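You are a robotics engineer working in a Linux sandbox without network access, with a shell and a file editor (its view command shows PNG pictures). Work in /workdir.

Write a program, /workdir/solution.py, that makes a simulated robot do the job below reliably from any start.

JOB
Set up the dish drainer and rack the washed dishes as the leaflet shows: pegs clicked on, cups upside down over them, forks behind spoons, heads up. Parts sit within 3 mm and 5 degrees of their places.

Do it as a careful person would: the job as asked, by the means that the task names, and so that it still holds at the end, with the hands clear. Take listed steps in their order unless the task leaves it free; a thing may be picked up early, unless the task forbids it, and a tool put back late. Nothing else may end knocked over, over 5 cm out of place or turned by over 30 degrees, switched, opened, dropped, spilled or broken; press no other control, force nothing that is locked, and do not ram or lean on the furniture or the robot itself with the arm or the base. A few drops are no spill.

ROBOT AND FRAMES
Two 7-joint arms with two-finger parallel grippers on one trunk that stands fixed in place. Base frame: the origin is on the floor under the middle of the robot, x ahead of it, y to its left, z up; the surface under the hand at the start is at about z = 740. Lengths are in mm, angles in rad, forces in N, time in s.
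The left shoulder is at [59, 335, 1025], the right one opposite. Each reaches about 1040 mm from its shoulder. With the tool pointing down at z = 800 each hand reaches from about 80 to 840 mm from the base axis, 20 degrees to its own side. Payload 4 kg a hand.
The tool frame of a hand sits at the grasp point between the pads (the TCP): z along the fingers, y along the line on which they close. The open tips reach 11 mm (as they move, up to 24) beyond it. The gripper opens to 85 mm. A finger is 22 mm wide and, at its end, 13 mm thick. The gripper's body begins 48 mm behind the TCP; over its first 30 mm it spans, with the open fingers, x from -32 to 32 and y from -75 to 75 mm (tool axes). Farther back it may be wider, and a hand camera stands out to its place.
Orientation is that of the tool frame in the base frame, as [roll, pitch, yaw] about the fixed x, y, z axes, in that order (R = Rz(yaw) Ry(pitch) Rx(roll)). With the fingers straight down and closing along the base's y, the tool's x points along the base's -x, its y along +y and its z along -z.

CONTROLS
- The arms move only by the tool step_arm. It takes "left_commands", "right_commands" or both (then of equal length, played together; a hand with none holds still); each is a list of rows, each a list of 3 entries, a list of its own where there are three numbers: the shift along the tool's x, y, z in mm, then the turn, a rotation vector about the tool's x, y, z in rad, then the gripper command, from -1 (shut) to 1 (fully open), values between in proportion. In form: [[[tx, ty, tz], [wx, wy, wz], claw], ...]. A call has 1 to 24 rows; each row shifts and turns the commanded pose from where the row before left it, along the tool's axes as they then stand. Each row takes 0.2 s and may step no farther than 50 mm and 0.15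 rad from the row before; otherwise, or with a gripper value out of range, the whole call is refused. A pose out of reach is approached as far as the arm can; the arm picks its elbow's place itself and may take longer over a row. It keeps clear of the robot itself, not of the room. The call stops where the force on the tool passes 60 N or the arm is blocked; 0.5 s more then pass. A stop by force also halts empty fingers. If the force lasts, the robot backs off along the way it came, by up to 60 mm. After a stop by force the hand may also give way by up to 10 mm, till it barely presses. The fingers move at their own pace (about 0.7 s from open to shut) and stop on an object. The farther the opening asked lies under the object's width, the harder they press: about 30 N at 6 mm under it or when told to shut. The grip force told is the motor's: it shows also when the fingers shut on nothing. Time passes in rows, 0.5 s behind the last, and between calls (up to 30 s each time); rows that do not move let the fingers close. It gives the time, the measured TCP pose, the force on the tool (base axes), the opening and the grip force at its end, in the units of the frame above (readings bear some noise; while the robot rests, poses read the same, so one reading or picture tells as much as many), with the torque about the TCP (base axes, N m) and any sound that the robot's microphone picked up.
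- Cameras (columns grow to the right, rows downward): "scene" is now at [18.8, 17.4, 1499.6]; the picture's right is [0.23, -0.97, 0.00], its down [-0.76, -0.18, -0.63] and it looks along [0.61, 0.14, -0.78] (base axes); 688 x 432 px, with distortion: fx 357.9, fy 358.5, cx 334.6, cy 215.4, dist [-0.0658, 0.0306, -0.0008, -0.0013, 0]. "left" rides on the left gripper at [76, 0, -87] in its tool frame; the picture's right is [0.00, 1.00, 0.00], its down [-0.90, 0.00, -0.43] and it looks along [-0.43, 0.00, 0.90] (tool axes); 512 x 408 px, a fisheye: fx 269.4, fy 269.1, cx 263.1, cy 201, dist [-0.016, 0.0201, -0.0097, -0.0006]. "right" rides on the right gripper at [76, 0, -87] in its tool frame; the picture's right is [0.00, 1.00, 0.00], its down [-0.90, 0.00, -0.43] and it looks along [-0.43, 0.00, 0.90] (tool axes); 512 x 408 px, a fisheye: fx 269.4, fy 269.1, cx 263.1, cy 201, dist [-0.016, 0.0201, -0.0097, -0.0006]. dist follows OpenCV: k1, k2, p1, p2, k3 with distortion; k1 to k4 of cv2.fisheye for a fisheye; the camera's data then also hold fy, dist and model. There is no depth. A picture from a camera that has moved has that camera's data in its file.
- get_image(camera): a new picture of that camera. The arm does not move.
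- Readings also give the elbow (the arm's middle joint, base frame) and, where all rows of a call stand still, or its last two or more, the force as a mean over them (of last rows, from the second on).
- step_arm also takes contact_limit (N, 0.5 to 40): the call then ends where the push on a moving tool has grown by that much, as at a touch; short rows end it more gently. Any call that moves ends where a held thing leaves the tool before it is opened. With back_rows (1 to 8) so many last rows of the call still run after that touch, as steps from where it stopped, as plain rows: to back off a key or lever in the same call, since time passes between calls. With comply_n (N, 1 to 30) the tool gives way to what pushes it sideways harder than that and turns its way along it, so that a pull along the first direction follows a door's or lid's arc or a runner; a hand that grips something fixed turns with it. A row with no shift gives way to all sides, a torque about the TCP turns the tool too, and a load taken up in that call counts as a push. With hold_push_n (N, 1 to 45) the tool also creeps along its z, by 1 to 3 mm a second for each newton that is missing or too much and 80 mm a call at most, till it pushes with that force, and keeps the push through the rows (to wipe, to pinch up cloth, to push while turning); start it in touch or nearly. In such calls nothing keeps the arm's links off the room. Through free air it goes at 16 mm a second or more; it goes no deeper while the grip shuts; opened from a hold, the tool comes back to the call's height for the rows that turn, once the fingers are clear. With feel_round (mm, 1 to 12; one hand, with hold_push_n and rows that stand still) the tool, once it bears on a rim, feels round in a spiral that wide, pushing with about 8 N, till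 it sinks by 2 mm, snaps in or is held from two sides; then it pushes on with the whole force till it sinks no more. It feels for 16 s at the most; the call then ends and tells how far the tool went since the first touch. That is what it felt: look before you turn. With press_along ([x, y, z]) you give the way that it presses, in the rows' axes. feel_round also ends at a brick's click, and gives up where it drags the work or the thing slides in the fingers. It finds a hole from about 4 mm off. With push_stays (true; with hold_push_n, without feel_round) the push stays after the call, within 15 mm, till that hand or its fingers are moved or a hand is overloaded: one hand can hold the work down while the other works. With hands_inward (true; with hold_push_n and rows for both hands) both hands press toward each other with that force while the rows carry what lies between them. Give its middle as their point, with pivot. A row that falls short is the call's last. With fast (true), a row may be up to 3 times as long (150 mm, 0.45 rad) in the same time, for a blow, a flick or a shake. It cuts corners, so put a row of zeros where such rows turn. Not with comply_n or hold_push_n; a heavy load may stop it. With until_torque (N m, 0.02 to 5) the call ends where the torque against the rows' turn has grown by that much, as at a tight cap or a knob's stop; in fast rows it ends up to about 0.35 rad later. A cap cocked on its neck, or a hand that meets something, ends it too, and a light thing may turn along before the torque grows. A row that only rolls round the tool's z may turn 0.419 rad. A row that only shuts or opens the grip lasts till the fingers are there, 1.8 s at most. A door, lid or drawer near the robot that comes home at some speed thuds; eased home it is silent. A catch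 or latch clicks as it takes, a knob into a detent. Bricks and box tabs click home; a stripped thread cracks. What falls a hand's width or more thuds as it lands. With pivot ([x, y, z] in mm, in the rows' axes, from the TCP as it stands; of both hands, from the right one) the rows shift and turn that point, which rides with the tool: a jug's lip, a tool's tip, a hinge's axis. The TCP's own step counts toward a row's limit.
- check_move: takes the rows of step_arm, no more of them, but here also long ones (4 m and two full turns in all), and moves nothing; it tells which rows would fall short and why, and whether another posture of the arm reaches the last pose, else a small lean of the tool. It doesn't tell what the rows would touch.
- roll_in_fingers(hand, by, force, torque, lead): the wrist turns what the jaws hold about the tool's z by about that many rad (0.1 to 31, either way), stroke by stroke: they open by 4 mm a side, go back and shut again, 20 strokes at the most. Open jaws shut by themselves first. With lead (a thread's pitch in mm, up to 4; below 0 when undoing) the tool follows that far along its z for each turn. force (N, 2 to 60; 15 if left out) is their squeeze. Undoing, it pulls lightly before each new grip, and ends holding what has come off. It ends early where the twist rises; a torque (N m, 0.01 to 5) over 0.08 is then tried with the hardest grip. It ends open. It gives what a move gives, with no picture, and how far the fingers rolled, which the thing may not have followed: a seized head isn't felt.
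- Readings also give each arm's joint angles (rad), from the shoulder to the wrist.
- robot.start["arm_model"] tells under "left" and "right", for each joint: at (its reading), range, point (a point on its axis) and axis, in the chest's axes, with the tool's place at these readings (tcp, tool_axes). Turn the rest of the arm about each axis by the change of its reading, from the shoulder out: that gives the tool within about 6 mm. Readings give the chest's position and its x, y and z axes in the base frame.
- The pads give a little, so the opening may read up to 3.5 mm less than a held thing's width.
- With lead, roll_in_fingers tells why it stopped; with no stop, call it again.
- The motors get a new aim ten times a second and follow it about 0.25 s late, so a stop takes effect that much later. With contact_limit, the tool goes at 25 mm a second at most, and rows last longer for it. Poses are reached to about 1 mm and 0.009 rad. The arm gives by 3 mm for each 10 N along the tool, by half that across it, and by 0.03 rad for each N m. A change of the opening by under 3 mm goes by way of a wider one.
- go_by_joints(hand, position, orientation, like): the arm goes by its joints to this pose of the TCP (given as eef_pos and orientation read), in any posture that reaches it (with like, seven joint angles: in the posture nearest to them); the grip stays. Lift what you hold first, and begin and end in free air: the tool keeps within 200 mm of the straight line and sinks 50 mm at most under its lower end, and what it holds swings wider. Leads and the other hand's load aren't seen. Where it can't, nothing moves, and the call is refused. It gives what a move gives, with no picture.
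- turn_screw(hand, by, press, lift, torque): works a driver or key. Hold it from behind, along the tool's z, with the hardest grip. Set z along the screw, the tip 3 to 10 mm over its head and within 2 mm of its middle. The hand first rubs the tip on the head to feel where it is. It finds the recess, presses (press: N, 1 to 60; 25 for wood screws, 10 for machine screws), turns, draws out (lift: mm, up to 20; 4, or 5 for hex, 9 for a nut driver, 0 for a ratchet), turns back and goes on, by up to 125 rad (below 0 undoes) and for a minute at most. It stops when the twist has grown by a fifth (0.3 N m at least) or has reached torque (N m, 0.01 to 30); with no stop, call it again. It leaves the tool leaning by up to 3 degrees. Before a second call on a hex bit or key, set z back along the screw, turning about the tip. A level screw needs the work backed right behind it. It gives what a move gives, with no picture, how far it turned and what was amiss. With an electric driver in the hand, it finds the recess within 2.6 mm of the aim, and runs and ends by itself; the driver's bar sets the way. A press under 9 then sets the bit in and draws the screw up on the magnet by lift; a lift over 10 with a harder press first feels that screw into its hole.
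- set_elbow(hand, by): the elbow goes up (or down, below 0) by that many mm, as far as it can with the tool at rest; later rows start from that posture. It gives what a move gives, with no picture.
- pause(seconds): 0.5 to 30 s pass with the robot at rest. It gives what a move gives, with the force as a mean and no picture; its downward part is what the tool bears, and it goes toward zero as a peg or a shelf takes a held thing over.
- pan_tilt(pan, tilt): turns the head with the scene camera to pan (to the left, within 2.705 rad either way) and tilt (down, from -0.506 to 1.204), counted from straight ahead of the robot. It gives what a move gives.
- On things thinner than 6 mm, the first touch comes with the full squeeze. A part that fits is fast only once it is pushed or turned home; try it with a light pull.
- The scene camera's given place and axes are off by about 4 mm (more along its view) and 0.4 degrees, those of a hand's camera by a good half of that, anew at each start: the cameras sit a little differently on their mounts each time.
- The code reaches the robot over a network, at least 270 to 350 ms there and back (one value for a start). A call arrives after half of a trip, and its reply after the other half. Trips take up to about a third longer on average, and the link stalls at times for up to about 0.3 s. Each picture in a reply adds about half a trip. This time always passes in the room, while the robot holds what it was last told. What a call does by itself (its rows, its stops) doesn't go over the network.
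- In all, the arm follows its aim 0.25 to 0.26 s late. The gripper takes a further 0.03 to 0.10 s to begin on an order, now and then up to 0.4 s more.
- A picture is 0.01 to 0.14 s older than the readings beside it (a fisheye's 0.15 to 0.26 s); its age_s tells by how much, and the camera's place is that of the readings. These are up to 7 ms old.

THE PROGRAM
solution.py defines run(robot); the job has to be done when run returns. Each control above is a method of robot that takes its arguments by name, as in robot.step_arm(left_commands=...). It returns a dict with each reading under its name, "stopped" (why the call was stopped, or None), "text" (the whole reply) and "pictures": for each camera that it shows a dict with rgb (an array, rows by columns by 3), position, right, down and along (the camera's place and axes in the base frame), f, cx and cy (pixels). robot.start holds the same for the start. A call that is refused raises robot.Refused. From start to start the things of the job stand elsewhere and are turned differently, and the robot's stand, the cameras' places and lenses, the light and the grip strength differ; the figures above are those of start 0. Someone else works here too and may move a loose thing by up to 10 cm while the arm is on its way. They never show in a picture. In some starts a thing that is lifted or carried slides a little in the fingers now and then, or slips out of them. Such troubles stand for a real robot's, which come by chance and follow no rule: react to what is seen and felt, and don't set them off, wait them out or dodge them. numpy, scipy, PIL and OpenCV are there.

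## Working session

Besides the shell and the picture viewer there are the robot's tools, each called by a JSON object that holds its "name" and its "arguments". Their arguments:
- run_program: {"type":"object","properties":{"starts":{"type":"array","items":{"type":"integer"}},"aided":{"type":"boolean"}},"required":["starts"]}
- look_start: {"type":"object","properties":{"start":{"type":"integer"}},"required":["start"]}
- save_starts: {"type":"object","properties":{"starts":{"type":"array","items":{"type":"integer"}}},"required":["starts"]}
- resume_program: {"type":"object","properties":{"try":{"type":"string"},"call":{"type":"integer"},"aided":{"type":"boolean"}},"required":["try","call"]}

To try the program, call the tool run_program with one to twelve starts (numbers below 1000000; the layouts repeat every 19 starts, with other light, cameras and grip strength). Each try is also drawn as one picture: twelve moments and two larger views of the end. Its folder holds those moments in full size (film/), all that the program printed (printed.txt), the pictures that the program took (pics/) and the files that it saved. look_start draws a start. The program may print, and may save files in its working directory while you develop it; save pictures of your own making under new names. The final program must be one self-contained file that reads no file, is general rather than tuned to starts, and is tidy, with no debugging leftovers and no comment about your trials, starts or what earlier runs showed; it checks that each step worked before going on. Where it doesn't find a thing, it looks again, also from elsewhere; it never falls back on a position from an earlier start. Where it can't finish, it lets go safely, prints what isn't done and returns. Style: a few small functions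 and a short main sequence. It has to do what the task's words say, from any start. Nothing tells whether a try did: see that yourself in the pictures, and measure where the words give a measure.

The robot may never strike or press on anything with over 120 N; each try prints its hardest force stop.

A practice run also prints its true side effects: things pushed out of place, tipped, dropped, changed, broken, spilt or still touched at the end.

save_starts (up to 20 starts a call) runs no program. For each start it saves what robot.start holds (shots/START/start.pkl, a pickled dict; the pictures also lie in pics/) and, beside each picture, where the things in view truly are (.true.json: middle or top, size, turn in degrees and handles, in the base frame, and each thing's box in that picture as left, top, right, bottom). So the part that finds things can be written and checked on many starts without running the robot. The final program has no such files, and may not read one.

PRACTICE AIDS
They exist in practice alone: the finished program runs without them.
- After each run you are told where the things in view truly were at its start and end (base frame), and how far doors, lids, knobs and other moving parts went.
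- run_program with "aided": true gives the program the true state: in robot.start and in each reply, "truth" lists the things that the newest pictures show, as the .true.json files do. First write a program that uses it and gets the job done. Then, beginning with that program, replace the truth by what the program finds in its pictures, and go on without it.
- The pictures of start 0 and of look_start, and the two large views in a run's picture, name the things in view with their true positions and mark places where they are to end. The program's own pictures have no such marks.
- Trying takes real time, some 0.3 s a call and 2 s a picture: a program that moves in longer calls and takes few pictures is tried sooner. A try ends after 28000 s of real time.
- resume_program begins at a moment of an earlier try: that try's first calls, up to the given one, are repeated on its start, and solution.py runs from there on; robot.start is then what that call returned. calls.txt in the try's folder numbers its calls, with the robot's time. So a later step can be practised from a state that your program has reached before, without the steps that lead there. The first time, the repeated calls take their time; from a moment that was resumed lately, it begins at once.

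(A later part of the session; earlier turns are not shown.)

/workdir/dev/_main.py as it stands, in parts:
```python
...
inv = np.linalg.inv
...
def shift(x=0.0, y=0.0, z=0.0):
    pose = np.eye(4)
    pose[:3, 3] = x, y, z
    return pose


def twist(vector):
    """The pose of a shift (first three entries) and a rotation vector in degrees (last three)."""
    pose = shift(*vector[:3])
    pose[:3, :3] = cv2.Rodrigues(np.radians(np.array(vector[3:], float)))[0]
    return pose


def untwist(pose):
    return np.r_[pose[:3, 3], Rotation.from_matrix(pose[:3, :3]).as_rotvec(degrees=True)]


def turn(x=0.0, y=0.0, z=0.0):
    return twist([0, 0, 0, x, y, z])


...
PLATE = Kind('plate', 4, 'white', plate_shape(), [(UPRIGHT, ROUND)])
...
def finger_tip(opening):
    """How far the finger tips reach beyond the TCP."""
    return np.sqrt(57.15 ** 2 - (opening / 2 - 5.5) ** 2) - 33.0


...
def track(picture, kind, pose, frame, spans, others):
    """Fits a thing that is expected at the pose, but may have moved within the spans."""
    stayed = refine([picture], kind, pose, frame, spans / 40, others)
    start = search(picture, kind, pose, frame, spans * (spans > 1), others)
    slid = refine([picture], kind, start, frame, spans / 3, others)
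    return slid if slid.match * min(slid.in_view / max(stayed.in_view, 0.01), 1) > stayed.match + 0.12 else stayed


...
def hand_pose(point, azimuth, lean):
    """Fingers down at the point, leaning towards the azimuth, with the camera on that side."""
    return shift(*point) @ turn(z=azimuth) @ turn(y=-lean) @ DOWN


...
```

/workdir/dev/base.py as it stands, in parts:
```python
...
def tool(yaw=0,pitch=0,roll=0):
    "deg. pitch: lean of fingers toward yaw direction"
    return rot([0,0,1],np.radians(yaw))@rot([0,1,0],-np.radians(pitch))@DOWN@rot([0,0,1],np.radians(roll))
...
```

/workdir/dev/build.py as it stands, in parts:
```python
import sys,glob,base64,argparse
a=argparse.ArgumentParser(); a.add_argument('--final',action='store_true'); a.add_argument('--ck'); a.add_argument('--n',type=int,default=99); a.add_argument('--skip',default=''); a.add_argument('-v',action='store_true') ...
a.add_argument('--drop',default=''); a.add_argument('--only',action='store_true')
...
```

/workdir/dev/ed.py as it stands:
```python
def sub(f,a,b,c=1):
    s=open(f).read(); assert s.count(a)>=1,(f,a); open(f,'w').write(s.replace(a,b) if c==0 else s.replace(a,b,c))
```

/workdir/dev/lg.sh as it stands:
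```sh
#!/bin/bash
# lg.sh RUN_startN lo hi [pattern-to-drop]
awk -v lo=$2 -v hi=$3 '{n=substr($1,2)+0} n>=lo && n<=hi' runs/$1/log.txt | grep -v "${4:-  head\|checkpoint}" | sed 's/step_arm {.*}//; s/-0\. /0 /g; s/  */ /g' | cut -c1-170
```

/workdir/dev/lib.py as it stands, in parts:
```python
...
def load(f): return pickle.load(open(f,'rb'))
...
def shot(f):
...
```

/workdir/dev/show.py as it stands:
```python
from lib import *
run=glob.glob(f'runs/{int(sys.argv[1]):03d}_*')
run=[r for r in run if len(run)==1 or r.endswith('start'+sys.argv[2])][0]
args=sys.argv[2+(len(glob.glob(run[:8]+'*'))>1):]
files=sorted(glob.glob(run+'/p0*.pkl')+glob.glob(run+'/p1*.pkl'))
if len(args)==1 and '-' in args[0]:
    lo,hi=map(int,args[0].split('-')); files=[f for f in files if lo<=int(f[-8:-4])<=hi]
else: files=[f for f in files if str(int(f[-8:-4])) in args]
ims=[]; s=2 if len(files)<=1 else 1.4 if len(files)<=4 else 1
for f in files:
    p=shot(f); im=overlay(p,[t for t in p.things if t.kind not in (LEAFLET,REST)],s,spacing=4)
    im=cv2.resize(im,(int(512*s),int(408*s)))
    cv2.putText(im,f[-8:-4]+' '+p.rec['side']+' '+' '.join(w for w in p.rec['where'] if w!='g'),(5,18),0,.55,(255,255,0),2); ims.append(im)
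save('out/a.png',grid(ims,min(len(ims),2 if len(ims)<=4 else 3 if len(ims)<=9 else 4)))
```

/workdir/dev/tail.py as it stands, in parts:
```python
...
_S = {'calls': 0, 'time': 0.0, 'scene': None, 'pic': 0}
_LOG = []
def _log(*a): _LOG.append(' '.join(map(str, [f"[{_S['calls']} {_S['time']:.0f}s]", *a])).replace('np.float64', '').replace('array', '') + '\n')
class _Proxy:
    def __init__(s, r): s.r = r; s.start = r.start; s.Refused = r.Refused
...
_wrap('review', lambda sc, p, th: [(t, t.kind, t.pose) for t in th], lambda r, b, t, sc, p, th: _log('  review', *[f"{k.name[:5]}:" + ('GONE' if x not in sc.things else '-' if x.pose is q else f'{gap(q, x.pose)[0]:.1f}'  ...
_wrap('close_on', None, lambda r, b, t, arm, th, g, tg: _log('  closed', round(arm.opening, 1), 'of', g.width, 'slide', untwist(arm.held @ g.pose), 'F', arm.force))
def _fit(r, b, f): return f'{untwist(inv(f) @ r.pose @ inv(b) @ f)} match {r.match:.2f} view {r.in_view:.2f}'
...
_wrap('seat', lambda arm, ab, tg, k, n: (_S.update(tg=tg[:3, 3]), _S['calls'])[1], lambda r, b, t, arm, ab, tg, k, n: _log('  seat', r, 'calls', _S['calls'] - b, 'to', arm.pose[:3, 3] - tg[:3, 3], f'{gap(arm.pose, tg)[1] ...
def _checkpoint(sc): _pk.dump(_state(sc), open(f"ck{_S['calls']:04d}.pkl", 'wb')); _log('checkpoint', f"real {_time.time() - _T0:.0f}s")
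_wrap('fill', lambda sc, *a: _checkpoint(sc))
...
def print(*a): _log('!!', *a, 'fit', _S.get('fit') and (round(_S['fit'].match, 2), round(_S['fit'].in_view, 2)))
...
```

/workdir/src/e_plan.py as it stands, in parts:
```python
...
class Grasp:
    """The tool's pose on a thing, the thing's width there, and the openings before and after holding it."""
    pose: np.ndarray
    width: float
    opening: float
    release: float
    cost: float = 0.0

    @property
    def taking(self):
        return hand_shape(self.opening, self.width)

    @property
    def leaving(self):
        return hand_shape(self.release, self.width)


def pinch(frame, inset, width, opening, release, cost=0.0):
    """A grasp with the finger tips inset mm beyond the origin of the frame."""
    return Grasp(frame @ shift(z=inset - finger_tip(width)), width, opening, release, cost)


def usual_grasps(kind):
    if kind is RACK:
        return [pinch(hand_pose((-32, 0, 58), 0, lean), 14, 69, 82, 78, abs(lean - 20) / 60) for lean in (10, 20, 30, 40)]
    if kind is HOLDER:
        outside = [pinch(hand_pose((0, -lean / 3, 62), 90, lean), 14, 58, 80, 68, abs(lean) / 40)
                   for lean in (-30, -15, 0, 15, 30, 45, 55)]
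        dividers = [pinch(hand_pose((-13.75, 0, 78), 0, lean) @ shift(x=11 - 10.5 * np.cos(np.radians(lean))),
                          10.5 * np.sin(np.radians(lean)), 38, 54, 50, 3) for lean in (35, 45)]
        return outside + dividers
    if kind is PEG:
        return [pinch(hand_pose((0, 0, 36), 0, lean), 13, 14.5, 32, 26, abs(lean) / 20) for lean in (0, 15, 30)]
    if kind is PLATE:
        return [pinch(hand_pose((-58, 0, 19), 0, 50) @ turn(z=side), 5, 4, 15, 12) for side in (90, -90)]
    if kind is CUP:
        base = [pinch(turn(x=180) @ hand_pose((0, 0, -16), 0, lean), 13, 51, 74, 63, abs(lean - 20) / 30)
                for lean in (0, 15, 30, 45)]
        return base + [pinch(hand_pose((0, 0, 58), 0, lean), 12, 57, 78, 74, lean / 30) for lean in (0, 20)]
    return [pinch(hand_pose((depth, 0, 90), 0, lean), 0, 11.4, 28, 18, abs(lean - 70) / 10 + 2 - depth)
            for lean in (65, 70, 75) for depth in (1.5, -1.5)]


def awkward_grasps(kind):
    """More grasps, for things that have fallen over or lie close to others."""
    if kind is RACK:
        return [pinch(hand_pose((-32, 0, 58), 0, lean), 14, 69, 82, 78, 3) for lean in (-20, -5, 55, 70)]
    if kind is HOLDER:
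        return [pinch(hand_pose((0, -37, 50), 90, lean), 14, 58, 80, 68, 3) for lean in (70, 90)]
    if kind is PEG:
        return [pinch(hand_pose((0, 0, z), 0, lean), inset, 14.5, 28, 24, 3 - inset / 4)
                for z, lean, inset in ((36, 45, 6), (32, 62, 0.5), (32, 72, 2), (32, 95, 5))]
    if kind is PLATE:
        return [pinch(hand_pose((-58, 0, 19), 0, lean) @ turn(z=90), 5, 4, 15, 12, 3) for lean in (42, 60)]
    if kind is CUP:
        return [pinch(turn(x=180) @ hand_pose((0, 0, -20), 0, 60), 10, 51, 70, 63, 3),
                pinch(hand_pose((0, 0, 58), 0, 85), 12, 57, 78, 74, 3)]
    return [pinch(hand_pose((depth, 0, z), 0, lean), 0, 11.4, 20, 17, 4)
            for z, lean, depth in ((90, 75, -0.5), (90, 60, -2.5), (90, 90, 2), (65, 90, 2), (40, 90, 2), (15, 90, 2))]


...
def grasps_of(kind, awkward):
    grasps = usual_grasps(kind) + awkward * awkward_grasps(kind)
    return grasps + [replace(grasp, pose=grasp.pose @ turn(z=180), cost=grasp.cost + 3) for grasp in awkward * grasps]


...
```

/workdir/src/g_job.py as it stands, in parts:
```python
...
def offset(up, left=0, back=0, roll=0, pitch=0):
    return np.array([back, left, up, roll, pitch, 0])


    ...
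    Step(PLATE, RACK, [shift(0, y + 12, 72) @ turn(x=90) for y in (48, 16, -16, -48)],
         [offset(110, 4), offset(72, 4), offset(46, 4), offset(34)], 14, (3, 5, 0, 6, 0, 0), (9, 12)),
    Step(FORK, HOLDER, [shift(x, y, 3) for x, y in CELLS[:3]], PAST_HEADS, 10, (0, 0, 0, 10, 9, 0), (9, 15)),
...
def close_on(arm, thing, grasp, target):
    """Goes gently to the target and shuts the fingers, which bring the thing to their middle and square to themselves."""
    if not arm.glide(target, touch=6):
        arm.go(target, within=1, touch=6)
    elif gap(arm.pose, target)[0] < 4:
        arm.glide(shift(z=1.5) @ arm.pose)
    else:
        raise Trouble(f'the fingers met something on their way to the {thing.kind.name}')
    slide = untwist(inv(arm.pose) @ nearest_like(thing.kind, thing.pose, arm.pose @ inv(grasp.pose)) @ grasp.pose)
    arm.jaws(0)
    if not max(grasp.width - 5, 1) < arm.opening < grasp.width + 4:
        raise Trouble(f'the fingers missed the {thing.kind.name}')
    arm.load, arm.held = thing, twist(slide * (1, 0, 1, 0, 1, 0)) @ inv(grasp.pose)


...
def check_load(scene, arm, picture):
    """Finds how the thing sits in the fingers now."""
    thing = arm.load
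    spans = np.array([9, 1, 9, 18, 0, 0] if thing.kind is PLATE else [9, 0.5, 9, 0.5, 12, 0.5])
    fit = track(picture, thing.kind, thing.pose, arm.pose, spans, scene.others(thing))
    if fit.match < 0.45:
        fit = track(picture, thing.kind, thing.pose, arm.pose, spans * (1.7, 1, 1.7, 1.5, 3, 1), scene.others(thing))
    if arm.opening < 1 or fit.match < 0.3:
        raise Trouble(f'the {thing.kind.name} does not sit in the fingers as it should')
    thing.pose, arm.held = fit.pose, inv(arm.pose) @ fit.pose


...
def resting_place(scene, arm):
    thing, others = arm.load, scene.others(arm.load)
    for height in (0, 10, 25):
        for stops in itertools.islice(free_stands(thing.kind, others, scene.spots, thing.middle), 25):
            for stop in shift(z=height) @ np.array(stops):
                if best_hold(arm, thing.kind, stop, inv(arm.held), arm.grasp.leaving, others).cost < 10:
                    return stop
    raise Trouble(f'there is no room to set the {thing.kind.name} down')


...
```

```bash
cd /workdir && python - <<'E'
import sys; sys.path.insert(0,'dev')
from ed import sub
sub('src/e_plan.py','''    """The tool's pose on a thing, the thing's width there, and the openings before and after holding it."""
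    pose: np.ndarray
    width: float
    opening: float
    release: float
    cost: float = 0.0
''','''    """The tool's pose on a thing, the thing's width there, and the openings before and after holding it.
    settling is how the tool's pose on the thing changes as the fingers squeeze."""
    pose: np.ndarray
    width: float
    opening: float
    release: float
    cost: float = 0.0
    settling: np.ndarray = field(default_factory=shift)
''')
sub('src/e_plan.py','''def usual_grasps(kind):
''','''def rim_pinch(lean, side, cost=0.0):
    """A grasp on a plate's rim, which turns in the fingers till it lies flat on the pads."""
    before, after = (hand_pose((-58, 0, 19), 0, angle) @ turn(z=side) for angle in (lean, 61.5))
    return replace(pinch(before, 5, 4, 15, 12, cost), settling=after @ shift(z=-4) @ inv(before))


def usual_grasps(kind):
''')
sub('src/e_plan.py','''[pinch(hand_pose((-58, 0, 19), 0, 50) @ turn(z=side), 5, 4, 15, 12) for side in (90, -90)]''','''[rim_pinch(50, side) for side in (90, -90)]''')
sub('src/e_plan.py','''[pinch(hand_pose((-58, 0, 19), 0, lean) @ turn(z=90), 5, 4, 15, 12, 3) for lean in (42, 60)]''','''[rim_pinch(lean, 90, 3) for lean in (42, 60)]''')
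sub('src/g_job.py','''twist(slide * (1, 0, 1, 0, 1, 0)) @ inv(grasp.pose)''','''twist(slide * (1, 0, 1, 0, 1, 0)) @ inv(grasp.settling @ grasp.pose)''')
sub('src/g_job.py','''    thing = arm.load
    spans = np.array([9, 1, 9, 18, 0, 0] if thing.kind is PLATE else [9, 0.5, 9, 0.5, 12, 0.5])
    fit = track(picture, thing.kind, thing.pose, arm.pose, spans, scene.others(thing))
    if fit.match < 0.45:
        fit = track(picture, thing.kind, thing.pose, arm.pose, spans * (1.7, 1, 1.7, 1.5, 3, 1), scene.others(thing))
''','''    thing, pads = arm.load, arm.pose @ shift(z=finger_tip(arm.grasp.width) - 5)
    spans = np.array([9, 1, 5, 6, 0, 3] if thing.kind is PLATE else [9, 0.5, 9, 0.5, 12, 0.5])
    fit = track(picture, thing.kind, thing.pose, pads, spans, scene.others(thing))
    if fit.match < 0.45:
        fit = track(picture, thing.kind, thing.pose, pads, spans * (1.7, 1, 1.7, 1.5, 3, 1), scene.others(thing))
''')
sub('src/g_job.py','offset(34)], 14, (3','offset(34)], 17, (3')
sub('src/g_job.py','for height in (0, 10, 25):','for height in (0, 10, 25, 45):')
sub('dev/tail.py',"""_log('checkpoint', f"real {_time.time() - _T0:.0f}s")""","""_log('checkpoint', f"real {_time.time() - _T0:.0f}s mem {__import__('resource').getrusage(0).ru_maxrss // 1024}")""")
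sub('dev/tail.py',"""def _log(*a): _LOG.append(' '.join(map(str, [f"[{_S['calls']} {_S['time']:.0f}s]", *a])).replace('np.float64', '').replace('array', '') + '\\n')""","""def _log(*a): _LOG.append(' '.join(map(str, [f"[{_S['calls']} {_S['time']:.0f}s]", *a])).replace('np.float64', '').replace('array', '') + '\\n'); open('log.txt', 'a').write(_LOG[-1])""")
sub('dev/tail.py',"untwist(arm.held @ g.pose)","untwist(arm.held @ g.settling @ g.pose)")
E
cat > dev/plates2.py <<'E'
from lib import *
L=load('out/platecases.pkl')
class A: pass
class S:
    def __init__(s,th): s.th=th
    def others(s,t): return [x for x in s.th if x is not t]
prev=None
for f,g,w in L:
    p=shot(f); tool=p.rec['tool']
    G=next(h for h in grasps_of(PLATE,True) if np.allclose(h.pose,g))
    a=A(); a.grasp=G; a.pose=tool; a.load=p.load; a.opening=p.rec['opening']
    nominal=inv(G.settling@G.pose)
    if w[0]=='take' or prev is None: prev=nominal
    a.load.pose=tool@prev
    import _main
    T=_main.track; R=[]
    _main.track=lambda *x:(R.append(T(*x)),R[-1])[1]
    try: check_load(S(p.things),a,p); prev=a.held
    except Trouble as e: print(e)
    _main.track=T
    fr=shift(z=finger_tip(4)-5)
    print(f[5:-4],w[0][:4],untwist(inv(fr)@prev@inv(nominal)@fr).round(1),round(R[-1].match,2),round(p.rec['opening'],1))
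E
python dev/plates2.py
```

```text
024_start5/p0226 take [-0. -0.  0.  0. -0.  0.] 0.92 3.9
024_start5/p0231 put [-0.1 -0.   0.   0.1 -0.   0. ] 0.9 3.9
024_start5/p0255 take [-1.1 -0.1  3.1 -0.2 -0.  -0.7] 1.0 4.7
024_start5/p0260 put [-1.1 -0.1  3.1 -0.2 -0.  -0.7] 1.0 4.7
024_start5/p0286 take [-1.4 -0.1  1.3 -0.1 -0.  -0.6] 0.97 3.8
024_start5/p0290 put [-1.4 -0.1  1.3 -0.1 -0.  -0.6] 0.99 3.8
024_start5/p0313 take [-0. -0.  0.  0. -0.  0.] 1.0 4.8
024_start5/p0317 put [-2.7 -0.1  3.3 -0.3 -0.  -1.5] 1.0 4.8
024_start5/p0319 put [-2.7 -0.1  3.3 -0.3 -0.  -1.5] 0.99 4.8
027_start0/p0298 take [-0.1  0.   0.  -0.1 -0.  -0. ] 0.89 3.9
027_start0/p0302 put [-0.2  0.1  1.2 -2.5  0.   0.7] 0.95 3.9
027_start0/p0327 take [-0.1 -0.  -0.   0.   0.  -0. ] 0.94 4.7
027_start0/p0331 put [ 0.1  0.1  2.2 -1.6  0.   0.2] 0.94 4.2
027_start0/p0354 take [-0.  0. -0.  0.  0. -0.] 1.0 4.8
027_start0/p0358 put [0.1 0.  0.  0.  0.  0. ] 0.91 5.3
027_start0/p0381 take [-1.9  0.2  1.1 -0.   0.   1.5] 1.0 4.5
027_start0/p0388 put [-4.   0.1 -0.8 -0.1  0.   2.7] 0.97 4.0
029_start1/p0264 take [-0.8 -0.2  1.6  0.2  0.  -0.4] 0.99 4.8
029_start1/p0269 put [-0.8 -0.2  1.6  0.1  0.  -0.4] 0.99 4.8
029_start1/p0295 take [-0.1  0.  -0.   0.   0.   0. ] 0.84 4.3
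029_start1/p0300 put [ 0.1 -0.2  1.4 -1.2  0.   1.1] 0.94 4.3
029_start1/p0307 put [ 0.1 -0.2  1.4 -1.1 -0.   1.1] 0.93 4.3
029_start1/p0309 put [ 0.1 -0.2  1.4 -1.1 -0.   1.1] 0.94 4.3
029_start1/p0334 take [-0.6  0.2  3.6 -0.  -0.  -0.1] 0.85 4.8
029_start1/p0338 put [-0.6  0.2  3.6 -0.  -0.  -0.1] 0.92 4.8
029_start1/p0340 put [-0.6  0.2  3.6  0.  -0.  -0.1] 0.92 4.8
029_start1/p0368 take [-2.1  0.2  3.5  0.4 -0.   0.9] 0.88 5.0
029_start1/p0374 put [-2.1  0.2  3.5  0.4 -0.   0.9] 0.9 5.0
029_start3/p0264 take [-0. -0. -0. -0.  0.  0.] 0.94 4.9
029_start3/p0268 put [-0.1 -0.  -0.  -0.   0.   0. ] 0.88 4.9
029_start3/p0292 take [-1.7 -0.2  2.7 -0.  -0.  -1.1] 0.96 4.7
029_start3/p0296 put [-5.  -0.4  6.8  2.1  0.  -2. ] 0.98 3.8
029_start3/p0322 take [-0.6 -0.2  2.8  0.5 -0.  -0.6] 1.0 4.5
029_start3/p0327 put [-1.1 -0.2  4.  -0.3 -0.  -0.4] 1.0 4.5
029_start3/p0351 take [ 0.  -0.   0.   0.1  0.  -0. ] 0.75 4.8
029_start3/p0355 put [-1.6 -0.2  1.2 -0.1 -0.  -0.6] 0.97 4.8
029_start3/p0366 put [-7.  -0.1  3.2 -1.4 -0.  -3.5] 1.0 4.4
029_start3/p0376 put [-7.  -0.1  3.2 -1.4 -0.  -3.5] 1.0 4.5
029_start3/p0386 put [-7.  -0.1  3.2 -1.4 -0.  -3.5] 1.0 4.5
029_start3/p0397 put [-7.  -0.1  3.2 -1.5 -0.  -3.5] 1.0 4.2
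029_start3/p0407 put [-6.9 -0.1  3.2 -1.5 -0.  -3.5] 1.0 4.5
029_start3/p0417 put [-11.6   0.    5.5  -0.7   0.   -5.1] 1.0 3.9
029_start3/p0430 set_ [-11.6   0.    5.5  -0.7   0.   -5.1] 0.3 4.9
029_start7/p0260 take [-0. -0.  0.  0. -0.  0.] 0.98 4.9
029_start7/p0264 put [-0.1 -0.   0.   0.1  0.   0. ] 0.97 4.9
029_start7/p0266 put [-0.1 -0.   0.   0.1  0.   0. ] 0.95 4.9
029_start7/p0294 take [-0.1 -0.2  0.3 -0.1 -0.   0.6] 0.98 4.4
029_start7/p0299 put [-0.1 -0.2  0.3 -0.1 -0.   0.6] 0.91 4.4
029_start7/p0327 take [-0.1  0.2  3.2  0.2  0.  -0.3] 0.91 4.7
029_start7/p0354 take [ 0.  -0.2 -1.  -0.  -0.  -1.2] 0.96 4.1
029_start7/p0358 put [-0.1 -0.2  2.2  0.1 -0.  -0.4] 0.99 4.1
029_start7/p0381 take [-1.  -0.2  0.2 -0.1 -0.  -0.9] 0.96 5.0
029_start7/p0385 put [-1.  -0.2  0.2 -0.  -0.  -0.9] 0.97 5.0
029_start8/p0267 take [-0. -0.  0.  0. -0.  0.] 0.9 4.0
029_start8/p0272 put [-0.1 -0.   0.   0.1 -0.   0. ] 0.86 4.0
029_start8/p0298 take [-1.3  0.2  5.2  0.2  0.  -0. ] 0.98 3.9
029_start8/p0302 put [-1.3  0.2  5.2  0.2 -0.  -0. ] 1.0 3.9
029_start8/p0329 take [-1.   0.2  3.3  0.1 -0.   1.4] 0.84 4.3
029_start8/p0333 put [-2.1  0.3  5.2  1.  -0.   1.8] 0.95 4.3
029_start8/p0359 take [-2.5  0.2  2.2  0.1 -0.   1. ] 0.97 3.9
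029_start8/p0363 put [-2.5  0.2  2.2  0.1 -0.   1. ] 0.96 3.9
```

```bash
cd /workdir && cat > dev/seq.py <<'E'
import sys,glob,pickle
for r in sys.argv[1:]:
    out=[]
    for f in sorted(glob.glob(r+'/p0*.pkl')+glob.glob(r+'/p1*.pkl')+glob.glob(r+'/ck*.pkl'),key=lambda f:(f[-8:-4],f[-9]=='k')):
        if '/ck' in f: out.append('|'); continue
        d=pickle.load(open(f,'rb')); w=[x for x in d['where'] if x!='g'][0]
        ld=[d['state']['things'][a[3]][0][:3] for a in d['state']['arms'] if a[3] is not None]
        out.append(f"{int(f[-8:-4])}{'H' if d['side']=='scene' else ''}{w[:3]}{''.join(ld).upper() if w=='take' else ''}")
    print(r,' '.join(out))
E
python dev/seq.py runs/029_start1 runs/029_start7 runs/029_start8
```

```text
runs/029_start1 4Hfin 6cal 8cal 10cal 12cal 14cal 17cal 19cal 21cal 23cal 25cal 27Hsur 29loo 31loo 33loo 36loo 38loo | 43ins 45ins 53takPLA 57put 64Hput 67che | 73ins 75ins 82takCUT 86put 92Hput 95che | 100ins 102ins 109takPEG 113put 127Hput 131che 134che | 138ins 140ins 146takPEG 150put 165Hput 169che | 174ins 176ins 183takPEG 187put 204Hput 208che 212che | 216ins 218ins 226takPEG 230put 247Hput 251che | 256ins 258ins 264takPLA 269put 278Hput 281che | 286ins 288ins 295takPLA 300put 304Hput 307put 309put 318Hput 321che | 326ins 328ins 334takPLA 338put 340put 349Hput 352che | 357ins 359ins 368takPLA 374put 383Hput 386che | 391ins 393ins 400takFOR 404put 414Hput 417che | 422ins 424ins 431takFOR 435put 444Hput 447che | 452ins 454ins 460takFOR 464put 474Hput 477che |
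runs/029_start7 4Hfin 6cal 8cal 10cal 12cal 14cal 18cal 20cal 22cal 24cal 26cal 29Hsur 31loo 33loo 35loo 38loo 40loo | 45ins 47ins 54takPLA 58put 65Hput 68che | 74ins 76ins 82takCUT 86put 93Hput 96che | 101ins 103ins 109takPEG 113put 127Hput 131che | 136ins 138ins 147takPEG 151put 166Hput 170che 173che | 177ins 179ins 185takPEG 189put 205Hput 209che | 214ins 216ins 224takPEG 228put 243Hput 247che | 251ins 253ins 260takPLA 264put 266put 275Hput 278che | 283ins 285ins 294takPLA 299put 308Hput 311che | 317ins 319ins 327takPLA 335Hsur 337loo 339loo 341loo 344ins 346ins 354takPLA 358put 365Hput 368che | 372ins 374ins 381takPLA 385put 394Hput 397che | 402ins 404ins 413takFOR 417put 426Hput 429che | 433ins 435ins 442takFOR 446put 455Hput 458che | 463ins 465ins 473takFOR
runs/029_start8 4Hfin 6cal 8cal 10cal 12cal 14cal 17cal 19cal 21cal 23cal 25cal 27Hsur 29loo 31loo 33loo 36loo 38loo 40loo | 45ins 47ins 54takPLA 58put 65Hput 68che | 73ins 75ins 83takCUT 87put 94Hput 97che | 101ins 103ins 110takPEG 114put 133Hput 138che | 142ins 144ins 152takPEG 156put 172Hput 177che | 181ins 183ins 190takPEG 194put 212Hput 216che | 221ins 223ins 229takPEG 233put 249Hput 253che | 259ins 261ins 267takPLA 272put 281Hput 284che | 289ins 291ins 298takPLA 302put 310Hput 313che | 318ins 320ins 329takPLA 333put 342Hput 345che | 350ins 352ins 359takPLA 363put 370Hput 373che | 378ins 384Hsur 386loo 388loo 390loo 393ins 395ins 404takFOR 408put 416Hput 419che | 424ins 426ins 433takFOR 437put 446Hput 449che | 454ins 456ins 464takFOR 468put 478Hput 481che | 487ins 489ins 497takSPO 501put
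```

{"name": "run_program", "arguments": {"starts": [22,4,16,9]}}

```text
start 22: the program ran to its end; ended at 1739 s after 721 calls; force stops 0; side effects: none; picture: runs/030_start22/film.png
truly, at the start (base frame, mm): dish drainer middle [592.0, 142.0, 752.0], turned -90.0 degrees; plate rack middle [420.0, 224.0, 778.0], turned -90.0 degrees; small plate middle [445.0, 392.0, 752.0], turned -88.0 degrees; small plate middle [458.0, 577.0, 752.0], turned -50.0 degrees; small plate middle [622.0, 395.0, 752.0], turned -90.0 degrees; small plate middle [736.0, 587.0, 752.0], turned -146.0 degrees; juice cup middle [614.0, -134.0, 776.0], turned -92.0 degrees; juice cup middle [584.0, -218.0, 776.0], turned -86.0 degrees; juice cup middle [583.0, -318.0, 776.0], turned -105.0 degrees; juice cup middle [676.0, -308.0, 776.0], turned -59.0 degrees; cutlery holder middle [789.0, -168.0, 779.0], turned 49.0 degrees; fork middle [465.0, -142.0, 758.0], turned 81.0 degrees; fork middle [444.0, -266.0, 758.0], turned 81.0 degrees; fork middle [437.0, -308.0, 758.0], turned 81.0 degrees; spoon middle [458.0, -184.0, 758.0], turned 81.0 degrees; spoon middle [451.0, -225.0, 758.0], turned 81.0 degrees
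truly, at the end (base frame, mm): dish drainer middle [592.0, 142.0, 752.0], turned -90.0 degrees; plate rack middle [641.0, 215.0, 786.0], turned 90.0 degrees; small plate middle [641.0, 168.0, 820.0], turned -5.0 degrees; small plate middle [640.0, 232.0, 820.0], turned 175.0 degrees; small plate middle [641.0, 200.0, 820.0], turned -146.0 degrees; small plate middle [641.0, 264.0, 820.0], turned 179.0 degrees; juice cup middle [527.0, 181.0, 784.0], turned 47.0 degrees; juice cup middle [525.0, 20.0, 784.0], turned -120.0 degrees; juice cup middle [526.0, 261.0, 784.0], turned 4.0 degrees; juice cup middle [525.0, 102.0, 784.0], turned 1.0 degrees; cutlery holder middle [640.0, 56.0, 787.0], turned 90.0 degrees; fork middle [653.0, 56.0, 829.0], turned 90.0 degrees; fork middle [645.0, 90.0, 829.0], turned 90.0 degrees; fork middle [654.0, 22.0, 829.0], turned 90.0 degrees; spoon middle [618.0, 91.0, 829.0], turned 90.0 degrees; spoon middle [618.0, 56.0, 829.0], turned 90.0 degrees
[106 313s]    ~ go_by_joints {} stopped (left hand): the held thing left the tool ['heard: thud']
[106 313s] !! Trying again: the left arm was stopped: stopped (left hand): the held thing left the tool; the commanded pose is now the measured one. fit ((0.8), (0.32))
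[118 348s] FALLEN peg near [525. 260. 873.] -> ('peg@[432. 129. 770.]', 'up', [0.0, 0.0, 1.0]) 6s
[560 1311s]    ~ step_arm {}  ['heard: thud'] (([ -21.6, -237.3,   93.1]), ([-0.6, -0.3, -0.4]))
[561 1312s] !! Trying again: the right arm was stopped: stopped (right hand): the held thing left the tool; the commanded pose is now the measured one. fit ((0.78), (0.97))
[573 1351s] FALLEN cup near [ 584. -217.  917.] -> ('cup@[ 500. -283.  767.]', 'up', [-1.0, -0.0, 0.09]) 9s
[718 1739s] FINISHED

start 4: the program ran to its end; ended at 1135 s after 456 calls; force stops 0; side effects: none; picture: runs/030_start4/film.png
truly, at the start (base frame, mm): dish drainer middle [594.0, 137.0, 752.0], turned -94.0 degrees; plate rack middle [407.0, 210.0, 778.0], turned -93.0 degrees; small plate middle [445.0, 413.0, 752.0], turned -92.0 degrees; small plate middle [469.0, 605.0, 752.0], turned -145.0 degrees; small plate middle [654.0, 410.0, 752.0], turned 115.0 degrees; small plate middle [655.0, 596.0, 752.0], turned -89.0 degrees; juice cup middle [545.0, -84.0, 776.0], turned -95.0 degrees; juice cup middle [583.0, -215.0, 776.0], turned -92.0 degrees; juice cup middle [588.0, -325.0, 776.0], turned -87.0 degrees; juice cup middle [692.0, -259.0, 776.0], turned -99.0 degrees; cutlery holder middle [666.0, -112.0, 779.0], turned -26.0 degrees; fork middle [428.0, -156.0, 758.0], turned 98.0 degrees; fork middle [445.0, -281.0, 758.0], turned 98.0 degrees; fork middle [450.0, -322.0, 758.0], turned 98.0 degrees; spoon middle [433.0, -197.0, 758.0], turned 98.0 degrees; spoon middle [439.0, -239.0, 758.0], turned 98.0 degrees
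truly, at the end (base frame, mm): dish drainer middle [594.0, 136.0, 752.0], turned -94.0 degrees; plate rack middle [647.0, 206.0, 786.0], turned 86.0 degrees; small plate middle [643.0, 160.0, 820.0], turned -16.0 degrees; small plate middle [647.0, 192.0, 820.0], turned 177.0 degrees; small plate middle [651.0, 255.0, 820.0], turned 163.0 degrees; small plate middle [648.0, 224.0, 820.0], turned 179.0 degrees; juice cup middle [545.0, -84.0, 776.0], turned -95.0 degrees; juice cup middle [583.0, -215.0, 776.0], turned -92.0 degrees; juice cup middle [588.0, -325.0, 776.0], turned -87.0 degrees; juice cup middle [692.0, -259.0, 776.0], turned -99.0 degrees; cutlery holder middle [637.0, 47.0, 787.0], turned 86.0 degrees; fork middle [652.0, 79.0, 829.0], turned 85.0 degrees; fork middle [642.0, 47.0, 829.0], turned 86.0 degrees; fork middle [473.0, -344.0, 760.0], turned -140.0 degrees; spoon middle [433.0, -197.0, 758.0], turned 98.0 degrees; spoon middle [439.0, -239.0, 758.0], turned 98.0 degrees
[435 1059s] !! Trying again: there is no fork that can be brought to its place. fit ((0.77), (0.77))
[441 1091s] !! Trying again: there is no fork that can be brought to its place. fit ((0.76), (0.77))
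[446 1105s] !! Trying again: there is no fork that can be brought to its place. fit ((0.77), (0.77))
[451 1120s] !! Trying again: there is no fork that can be brought to its place. fit ((0.77), (0.77))
[456 1134s] Traceback (most recent call last):
  File "solution.py", line 1923, in run
    if n < _COUNT and step.kind.name not in _SKIP and not _ONLY: fill(sc, step, place); n += 1
                                                                 ~~~~^^^^^^^^^^^^^^^^^
  File "solution.py", line 1854, in g
    r = f(*a, **k)
  File "solution.py", line 1774, in fill
    raise Trouble(f'a {step.kind.name} could not be put in its place')
<run_path>.Trouble: a fork could not be put in its place

start 16: the program ran to its end; ended at 1721 s after 718 calls; force stops 0; side effects: none; picture: runs/030_start16/film.png
truly, at the start (base frame, mm): dish drainer middle [727.0, 26.0, 752.0], turned -86.0 degrees; plate rack middle [506.0, 113.0, 778.0], turned -93.0 degrees; small plate middle [573.0, 284.0, 752.0], turned -86.0 degrees; small plate middle [507.0, 496.0, 752.0], turned 171.0 degrees; small plate middle [776.0, 347.0, 752.0], turned -3.0 degrees; small plate middle [784.0, 498.0, 752.0], turned -2.0 degrees; juice cup middle [698.0, -223.0, 776.0], turned -64.0 degrees; juice cup middle [678.0, -326.0, 776.0], turned -89.0 degrees; juice cup middle [689.0, -412.0, 776.0], turned -85.0 degrees; juice cup middle [833.0, -397.0, 776.0], turned -86.0 degrees; cutlery holder middle [864.0, -287.0, 779.0], turned 107.0 degrees; fork middle [559.0, -239.0, 758.0], turned 83.0 degrees; fork middle [543.0, -364.0, 758.0], turned 83.0 degrees; fork middle [538.0, -405.0, 758.0], turned 83.0 degrees; spoon middle [554.0, -280.0, 758.0], turned 83.0 degrees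; spoon middle [548.0, -322.0, 758.0], turned 83.0 degrees
truly, at the end (base frame, mm): dish drainer middle [728.0, 25.0, 752.0], turned -86.0 degrees; plate rack middle [769.0, 102.0, 786.0], turned -86.0 degrees; small plate middle [765.0, 151.0, 820.0], turned -178.0 degrees; small plate middle [768.0, 119.0, 820.0], turned 5.0 degrees; small plate middle [771.0, 87.0, 820.0], turned -148.0 degrees; small plate middle [773.0, 55.0, 821.0], turned 4.0 degrees; juice cup middle [655.0, 140.0, 784.0], turned -23.0 degrees; juice cup middle [669.0, -98.0, 784.0], turned -25.0 degrees; juice cup middle [660.0, 60.0, 784.0], turned 58.0 degrees; juice cup middle [665.0, -19.0, 784.0], turned 38.0 degrees; cutlery holder middle [782.0, -57.0, 787.0], turned 94.0 degrees; fork middle [791.0, -21.0, 829.0], turned 94.0 degrees; fork middle [806.0, -89.0, 829.0], turned 94.0 degrees; fork middle [794.0, -56.0, 829.0], turned 94.0 degrees; spoon middle [768.0, -91.0, 830.0], turned 94.0 degrees; spoon middle [768.0, -59.0, 830.0], turned 93.0 degrees
[715 1720s] FINISHED

start 9: the program ran to its end; ended at 1657 s after 703 calls; force stops 0; side effects: none; picture: runs/030_start9/film.png
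truly, at the start (base frame, mm): dish drainer middle [630.0, 52.0, 752.0], turned -92.0 degrees; plate rack middle [444.0, 188.0, 778.0], turned -89.0 degrees; small plate middle [475.0, 345.0, 752.0], turned -90.0 degrees; small plate middle [455.0, 522.0, 752.0], turned -50.0 degrees; small plate middle [680.0, 386.0, 752.0], turned -180.0 degrees; small plate middle [720.0, 572.0, 752.0], turned -32.0 degrees; juice cup middle [617.0, -180.0, 776.0], turned 97.0 degrees; juice cup middle [599.0, -277.0, 776.0], turned -93.0 degrees; juice cup middle [577.0, -388.0, 776.0], turned -106.0 degrees; juice cup middle [700.0, -324.0, 776.0], turned -108.0 degrees; cutlery holder middle [823.0, -175.0, 779.0], turned 51.0 degrees; fork middle [424.0, -191.0, 758.0], turned 93.0 degrees; fork middle [430.0, -317.0, 758.0], turned 93.0 degrees; fork middle [433.0, -359.0, 758.0], turned 93.0 degrees; spoon middle [426.0, -233.0, 758.0], turned 93.0 degrees; spoon middle [428.0, -275.0, 758.0], turned 93.0 degrees
truly, at the end (base frame, mm): dish drainer middle [630.0, 52.0, 752.0], turned -92.0 degrees; plate rack middle [680.0, 123.0, 786.0], turned 88.0 degrees; small plate middle [678.0, 76.0, 820.0], turned 176.0 degrees; small plate middle [679.0, 108.0, 820.0], turned -4.0 degrees; small plate middle [682.0, 172.0, 820.0], turned 178.0 degrees; small plate middle [680.0, 140.0, 820.0], turned 178.0 degrees; juice cup middle [566.0, 94.0, 784.0], turned -99.0 degrees; juice cup middle [560.0, -65.0, 784.0], turned 115.0 degrees; juice cup middle [568.0, 174.0, 784.0], turned 0.0 degrees; juice cup middle [564.0, 13.0, 784.0], turned -80.0 degrees; cutlery holder middle [676.0, -36.0, 787.0], turned 88.0 degrees; fork middle [681.0, -36.0, 829.0], turned 88.0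 degrees; fork middle [697.0, -72.0, 829.0], turned 88.0 degrees; fork middle [699.0, -3.0, 829.0], turned 88.0 degrees; spoon middle [662.0, -37.0, 830.0], turned 88.0 degrees; spoon middle [663.0, -1.0, 830.0], turned 88.0 degrees
[701 1657s] FINISHED
```

```bash
cd /workdir; awk 'NR%12==0' /tmp/mem.log | cut -c1-70 | tail -22; sort -k4 -n /tmp/mem.log | tail -2; grep -h checkpoint runs/030_start16/log.txt | tail -2; dev/lg.sh 030_start4 385 456 | head -70
```

```text
bash: line 116: setsid: command not found
[667 1593s] checkpoint real 2363s mem 248
[708 1699s] checkpoint real 2518s mem 248
[385 932s] review fork:2.3 spoon:0.1 fork:1.3 spoon:0.8 spoon:0.9 cup:- cup:-
[387 937s] review fork:0.6 spoon:- fork:- spoon:0.3 spoon:1.0 cup:- cup:-
[391 946s] closed 12.3 of 11.4 slide [-0.3 0. 0.6 0 0.1 0. ] F [-0.5 0.4 0.5]
[393 948s] load [ 0. 0. 0. 0. 0 0.] match 0.86 view 0.68 open 12.3
[397 960s] load [ 0. 0. 0. 0. 0 0.] match 0.83 view 0.68 open 12.3
[397 960s] host [0 0.1 0. 0 0 0. ] match 0.86 view 0.18 now [594.3 135.9] -3.98 3s
[404 978s] seat True calls 2 to [0.6 1.4 3.5] 0.2deg F [0.1 0.5 2. ]
[408 984s] host [0 0.1 0 0 0. 0. ] match 0.91 view 0.13 now [594.3 135.9] -3.97 3s
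[408 984s] place [ 0. 0. 0. -0.4 -5.3 0 ] match 0.81 view 0.45 dr [7.7 0.3 3.7]
[408 984s] PLAN fork@[ 450. -322. 758.] right grasp 2 cost 7.0 None 1s
[413 1002s] review fork:2.8 spoon:0.9 spoon:0.2 spoon:0.4 cup:-
[415 1007s] review fork:1.8 spoon:- spoon:1.3 spoon:0.2 cup:0.4
[419 1016s] closed 11.7 of 11.4 slide [ 0.3 0. 0.2 0 0 0. ] F [ 0.1 -0.4 -0.6]
[421 1017s] load [-2. 0. -0.3 0 1.5 -0.1] match 0.87 view 0.67 open 11.7
[423 1022s] ~ go_by_joints {} stopped (right hand): the held thing left the tool []
[423 1022s] !! Trying again: the right arm was stopped: stopped (right hand): the held thing left the tool; the commanded pose is now the measured one. fit ((0.87), (0.67
[423 1022s] CLEAR [(None, 12.1, ([ 200.1, 559.8, 1079.9])), ('fork', 0.0, ([ 470.4, -319.1, 879.4]))]
[429 1035s] review cup:- cup:- cup:- spoon:- spoon:- spoon:- cup:-
[431 1044s] review cup:0.9 cup:- spoon:- spoon:- spoon:1.3
[433 1053s] review cup:1.3 cup:- spoon:- spoon:- spoon:2.5
[435 1059s] review cup:0.7 cup:- spoon:- spoon:- spoon:1.9
[435 1059s] FALLEN fork near [ 449. -322. 858.] -> ('fork@[ 474. -344. 758.]', 'up', [-1.0, 0.0, 0.0]) 16s
[435 1059s] survey 23 53s
[435 1059s] PLAN none 3s
[435 1059s] PLAN none 3s
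[435 1059s] !! Trying again: there is no fork that can be brought to its place. fit ((0.77), (0.77))
[435 1059s] CLEAR [(None, 85.2, ([ 200.1, 559.9, 1080. ])), (None, 85.5, ([ 494.5, -320.1, 981.2]))]
[441 1091s] review cup:- cup:- cup:- spoon:- spoon:- spoon:- cup:- fork:-
[441 1091s] survey 23 5s
[441 1091s] PLAN none 3s
[441 1091s] PLAN none 3s
[441 1091s] !! Trying again: there is no fork that can be brought to its place. fit ((0.76), (0.77))
[441 1091s] CLEAR [(None, 85.2, ([ 200.1, 559.9, 1080. ])), (None, 85.5, ([ 200.1, -560.4, 1080.1]))]
[446 1105s] review cup:- cup:- cup:- spoon:- spoon:- spoon:- cup:- fork:-
[446 1105s] survey 23 5s
[446 1105s] PLAN none 4s
[446 1105s] PLAN none 4s
[446 1105s] !! Trying again: there is no fork that can be brought to its place. fit ((0.77), (0.77))
[446 1105s] CLEAR [(None, 85.2, ([ 200.1, 559.9, 1080. ])), (None, 85.5, ([ 200.1, -560.4, 1080.1]))]
[451 1120s] review cup:- cup:- cup:- spoon:- spoon:- spoon:- cup:- fork:-
[451 1120s] survey 23 5s
[451 1120s] PLAN none 3s
[451 1120s] PLAN none 3s
[451 1120s] !! Trying again: there is no fork that can be brought to its place. fit ((0.77), (0.77))
[451 1120s] CLEAR [(None, 85.2, ([ 200.1, 559.9, 1080. ])), (None, 85.5, ([ 200.1, -560.4, 1080.1]))]
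[456 1134s] review cup:- cup:- cup:- spoon:- spoon:- spoon:- cup:- fork:-
[456 1134s] survey 23 6s
[456 1134s] Traceback (most recent call last):
```

```bash
cd /workdir && python dev/show.py 030 4 431 433 435 441
```

```text
(no output)
```

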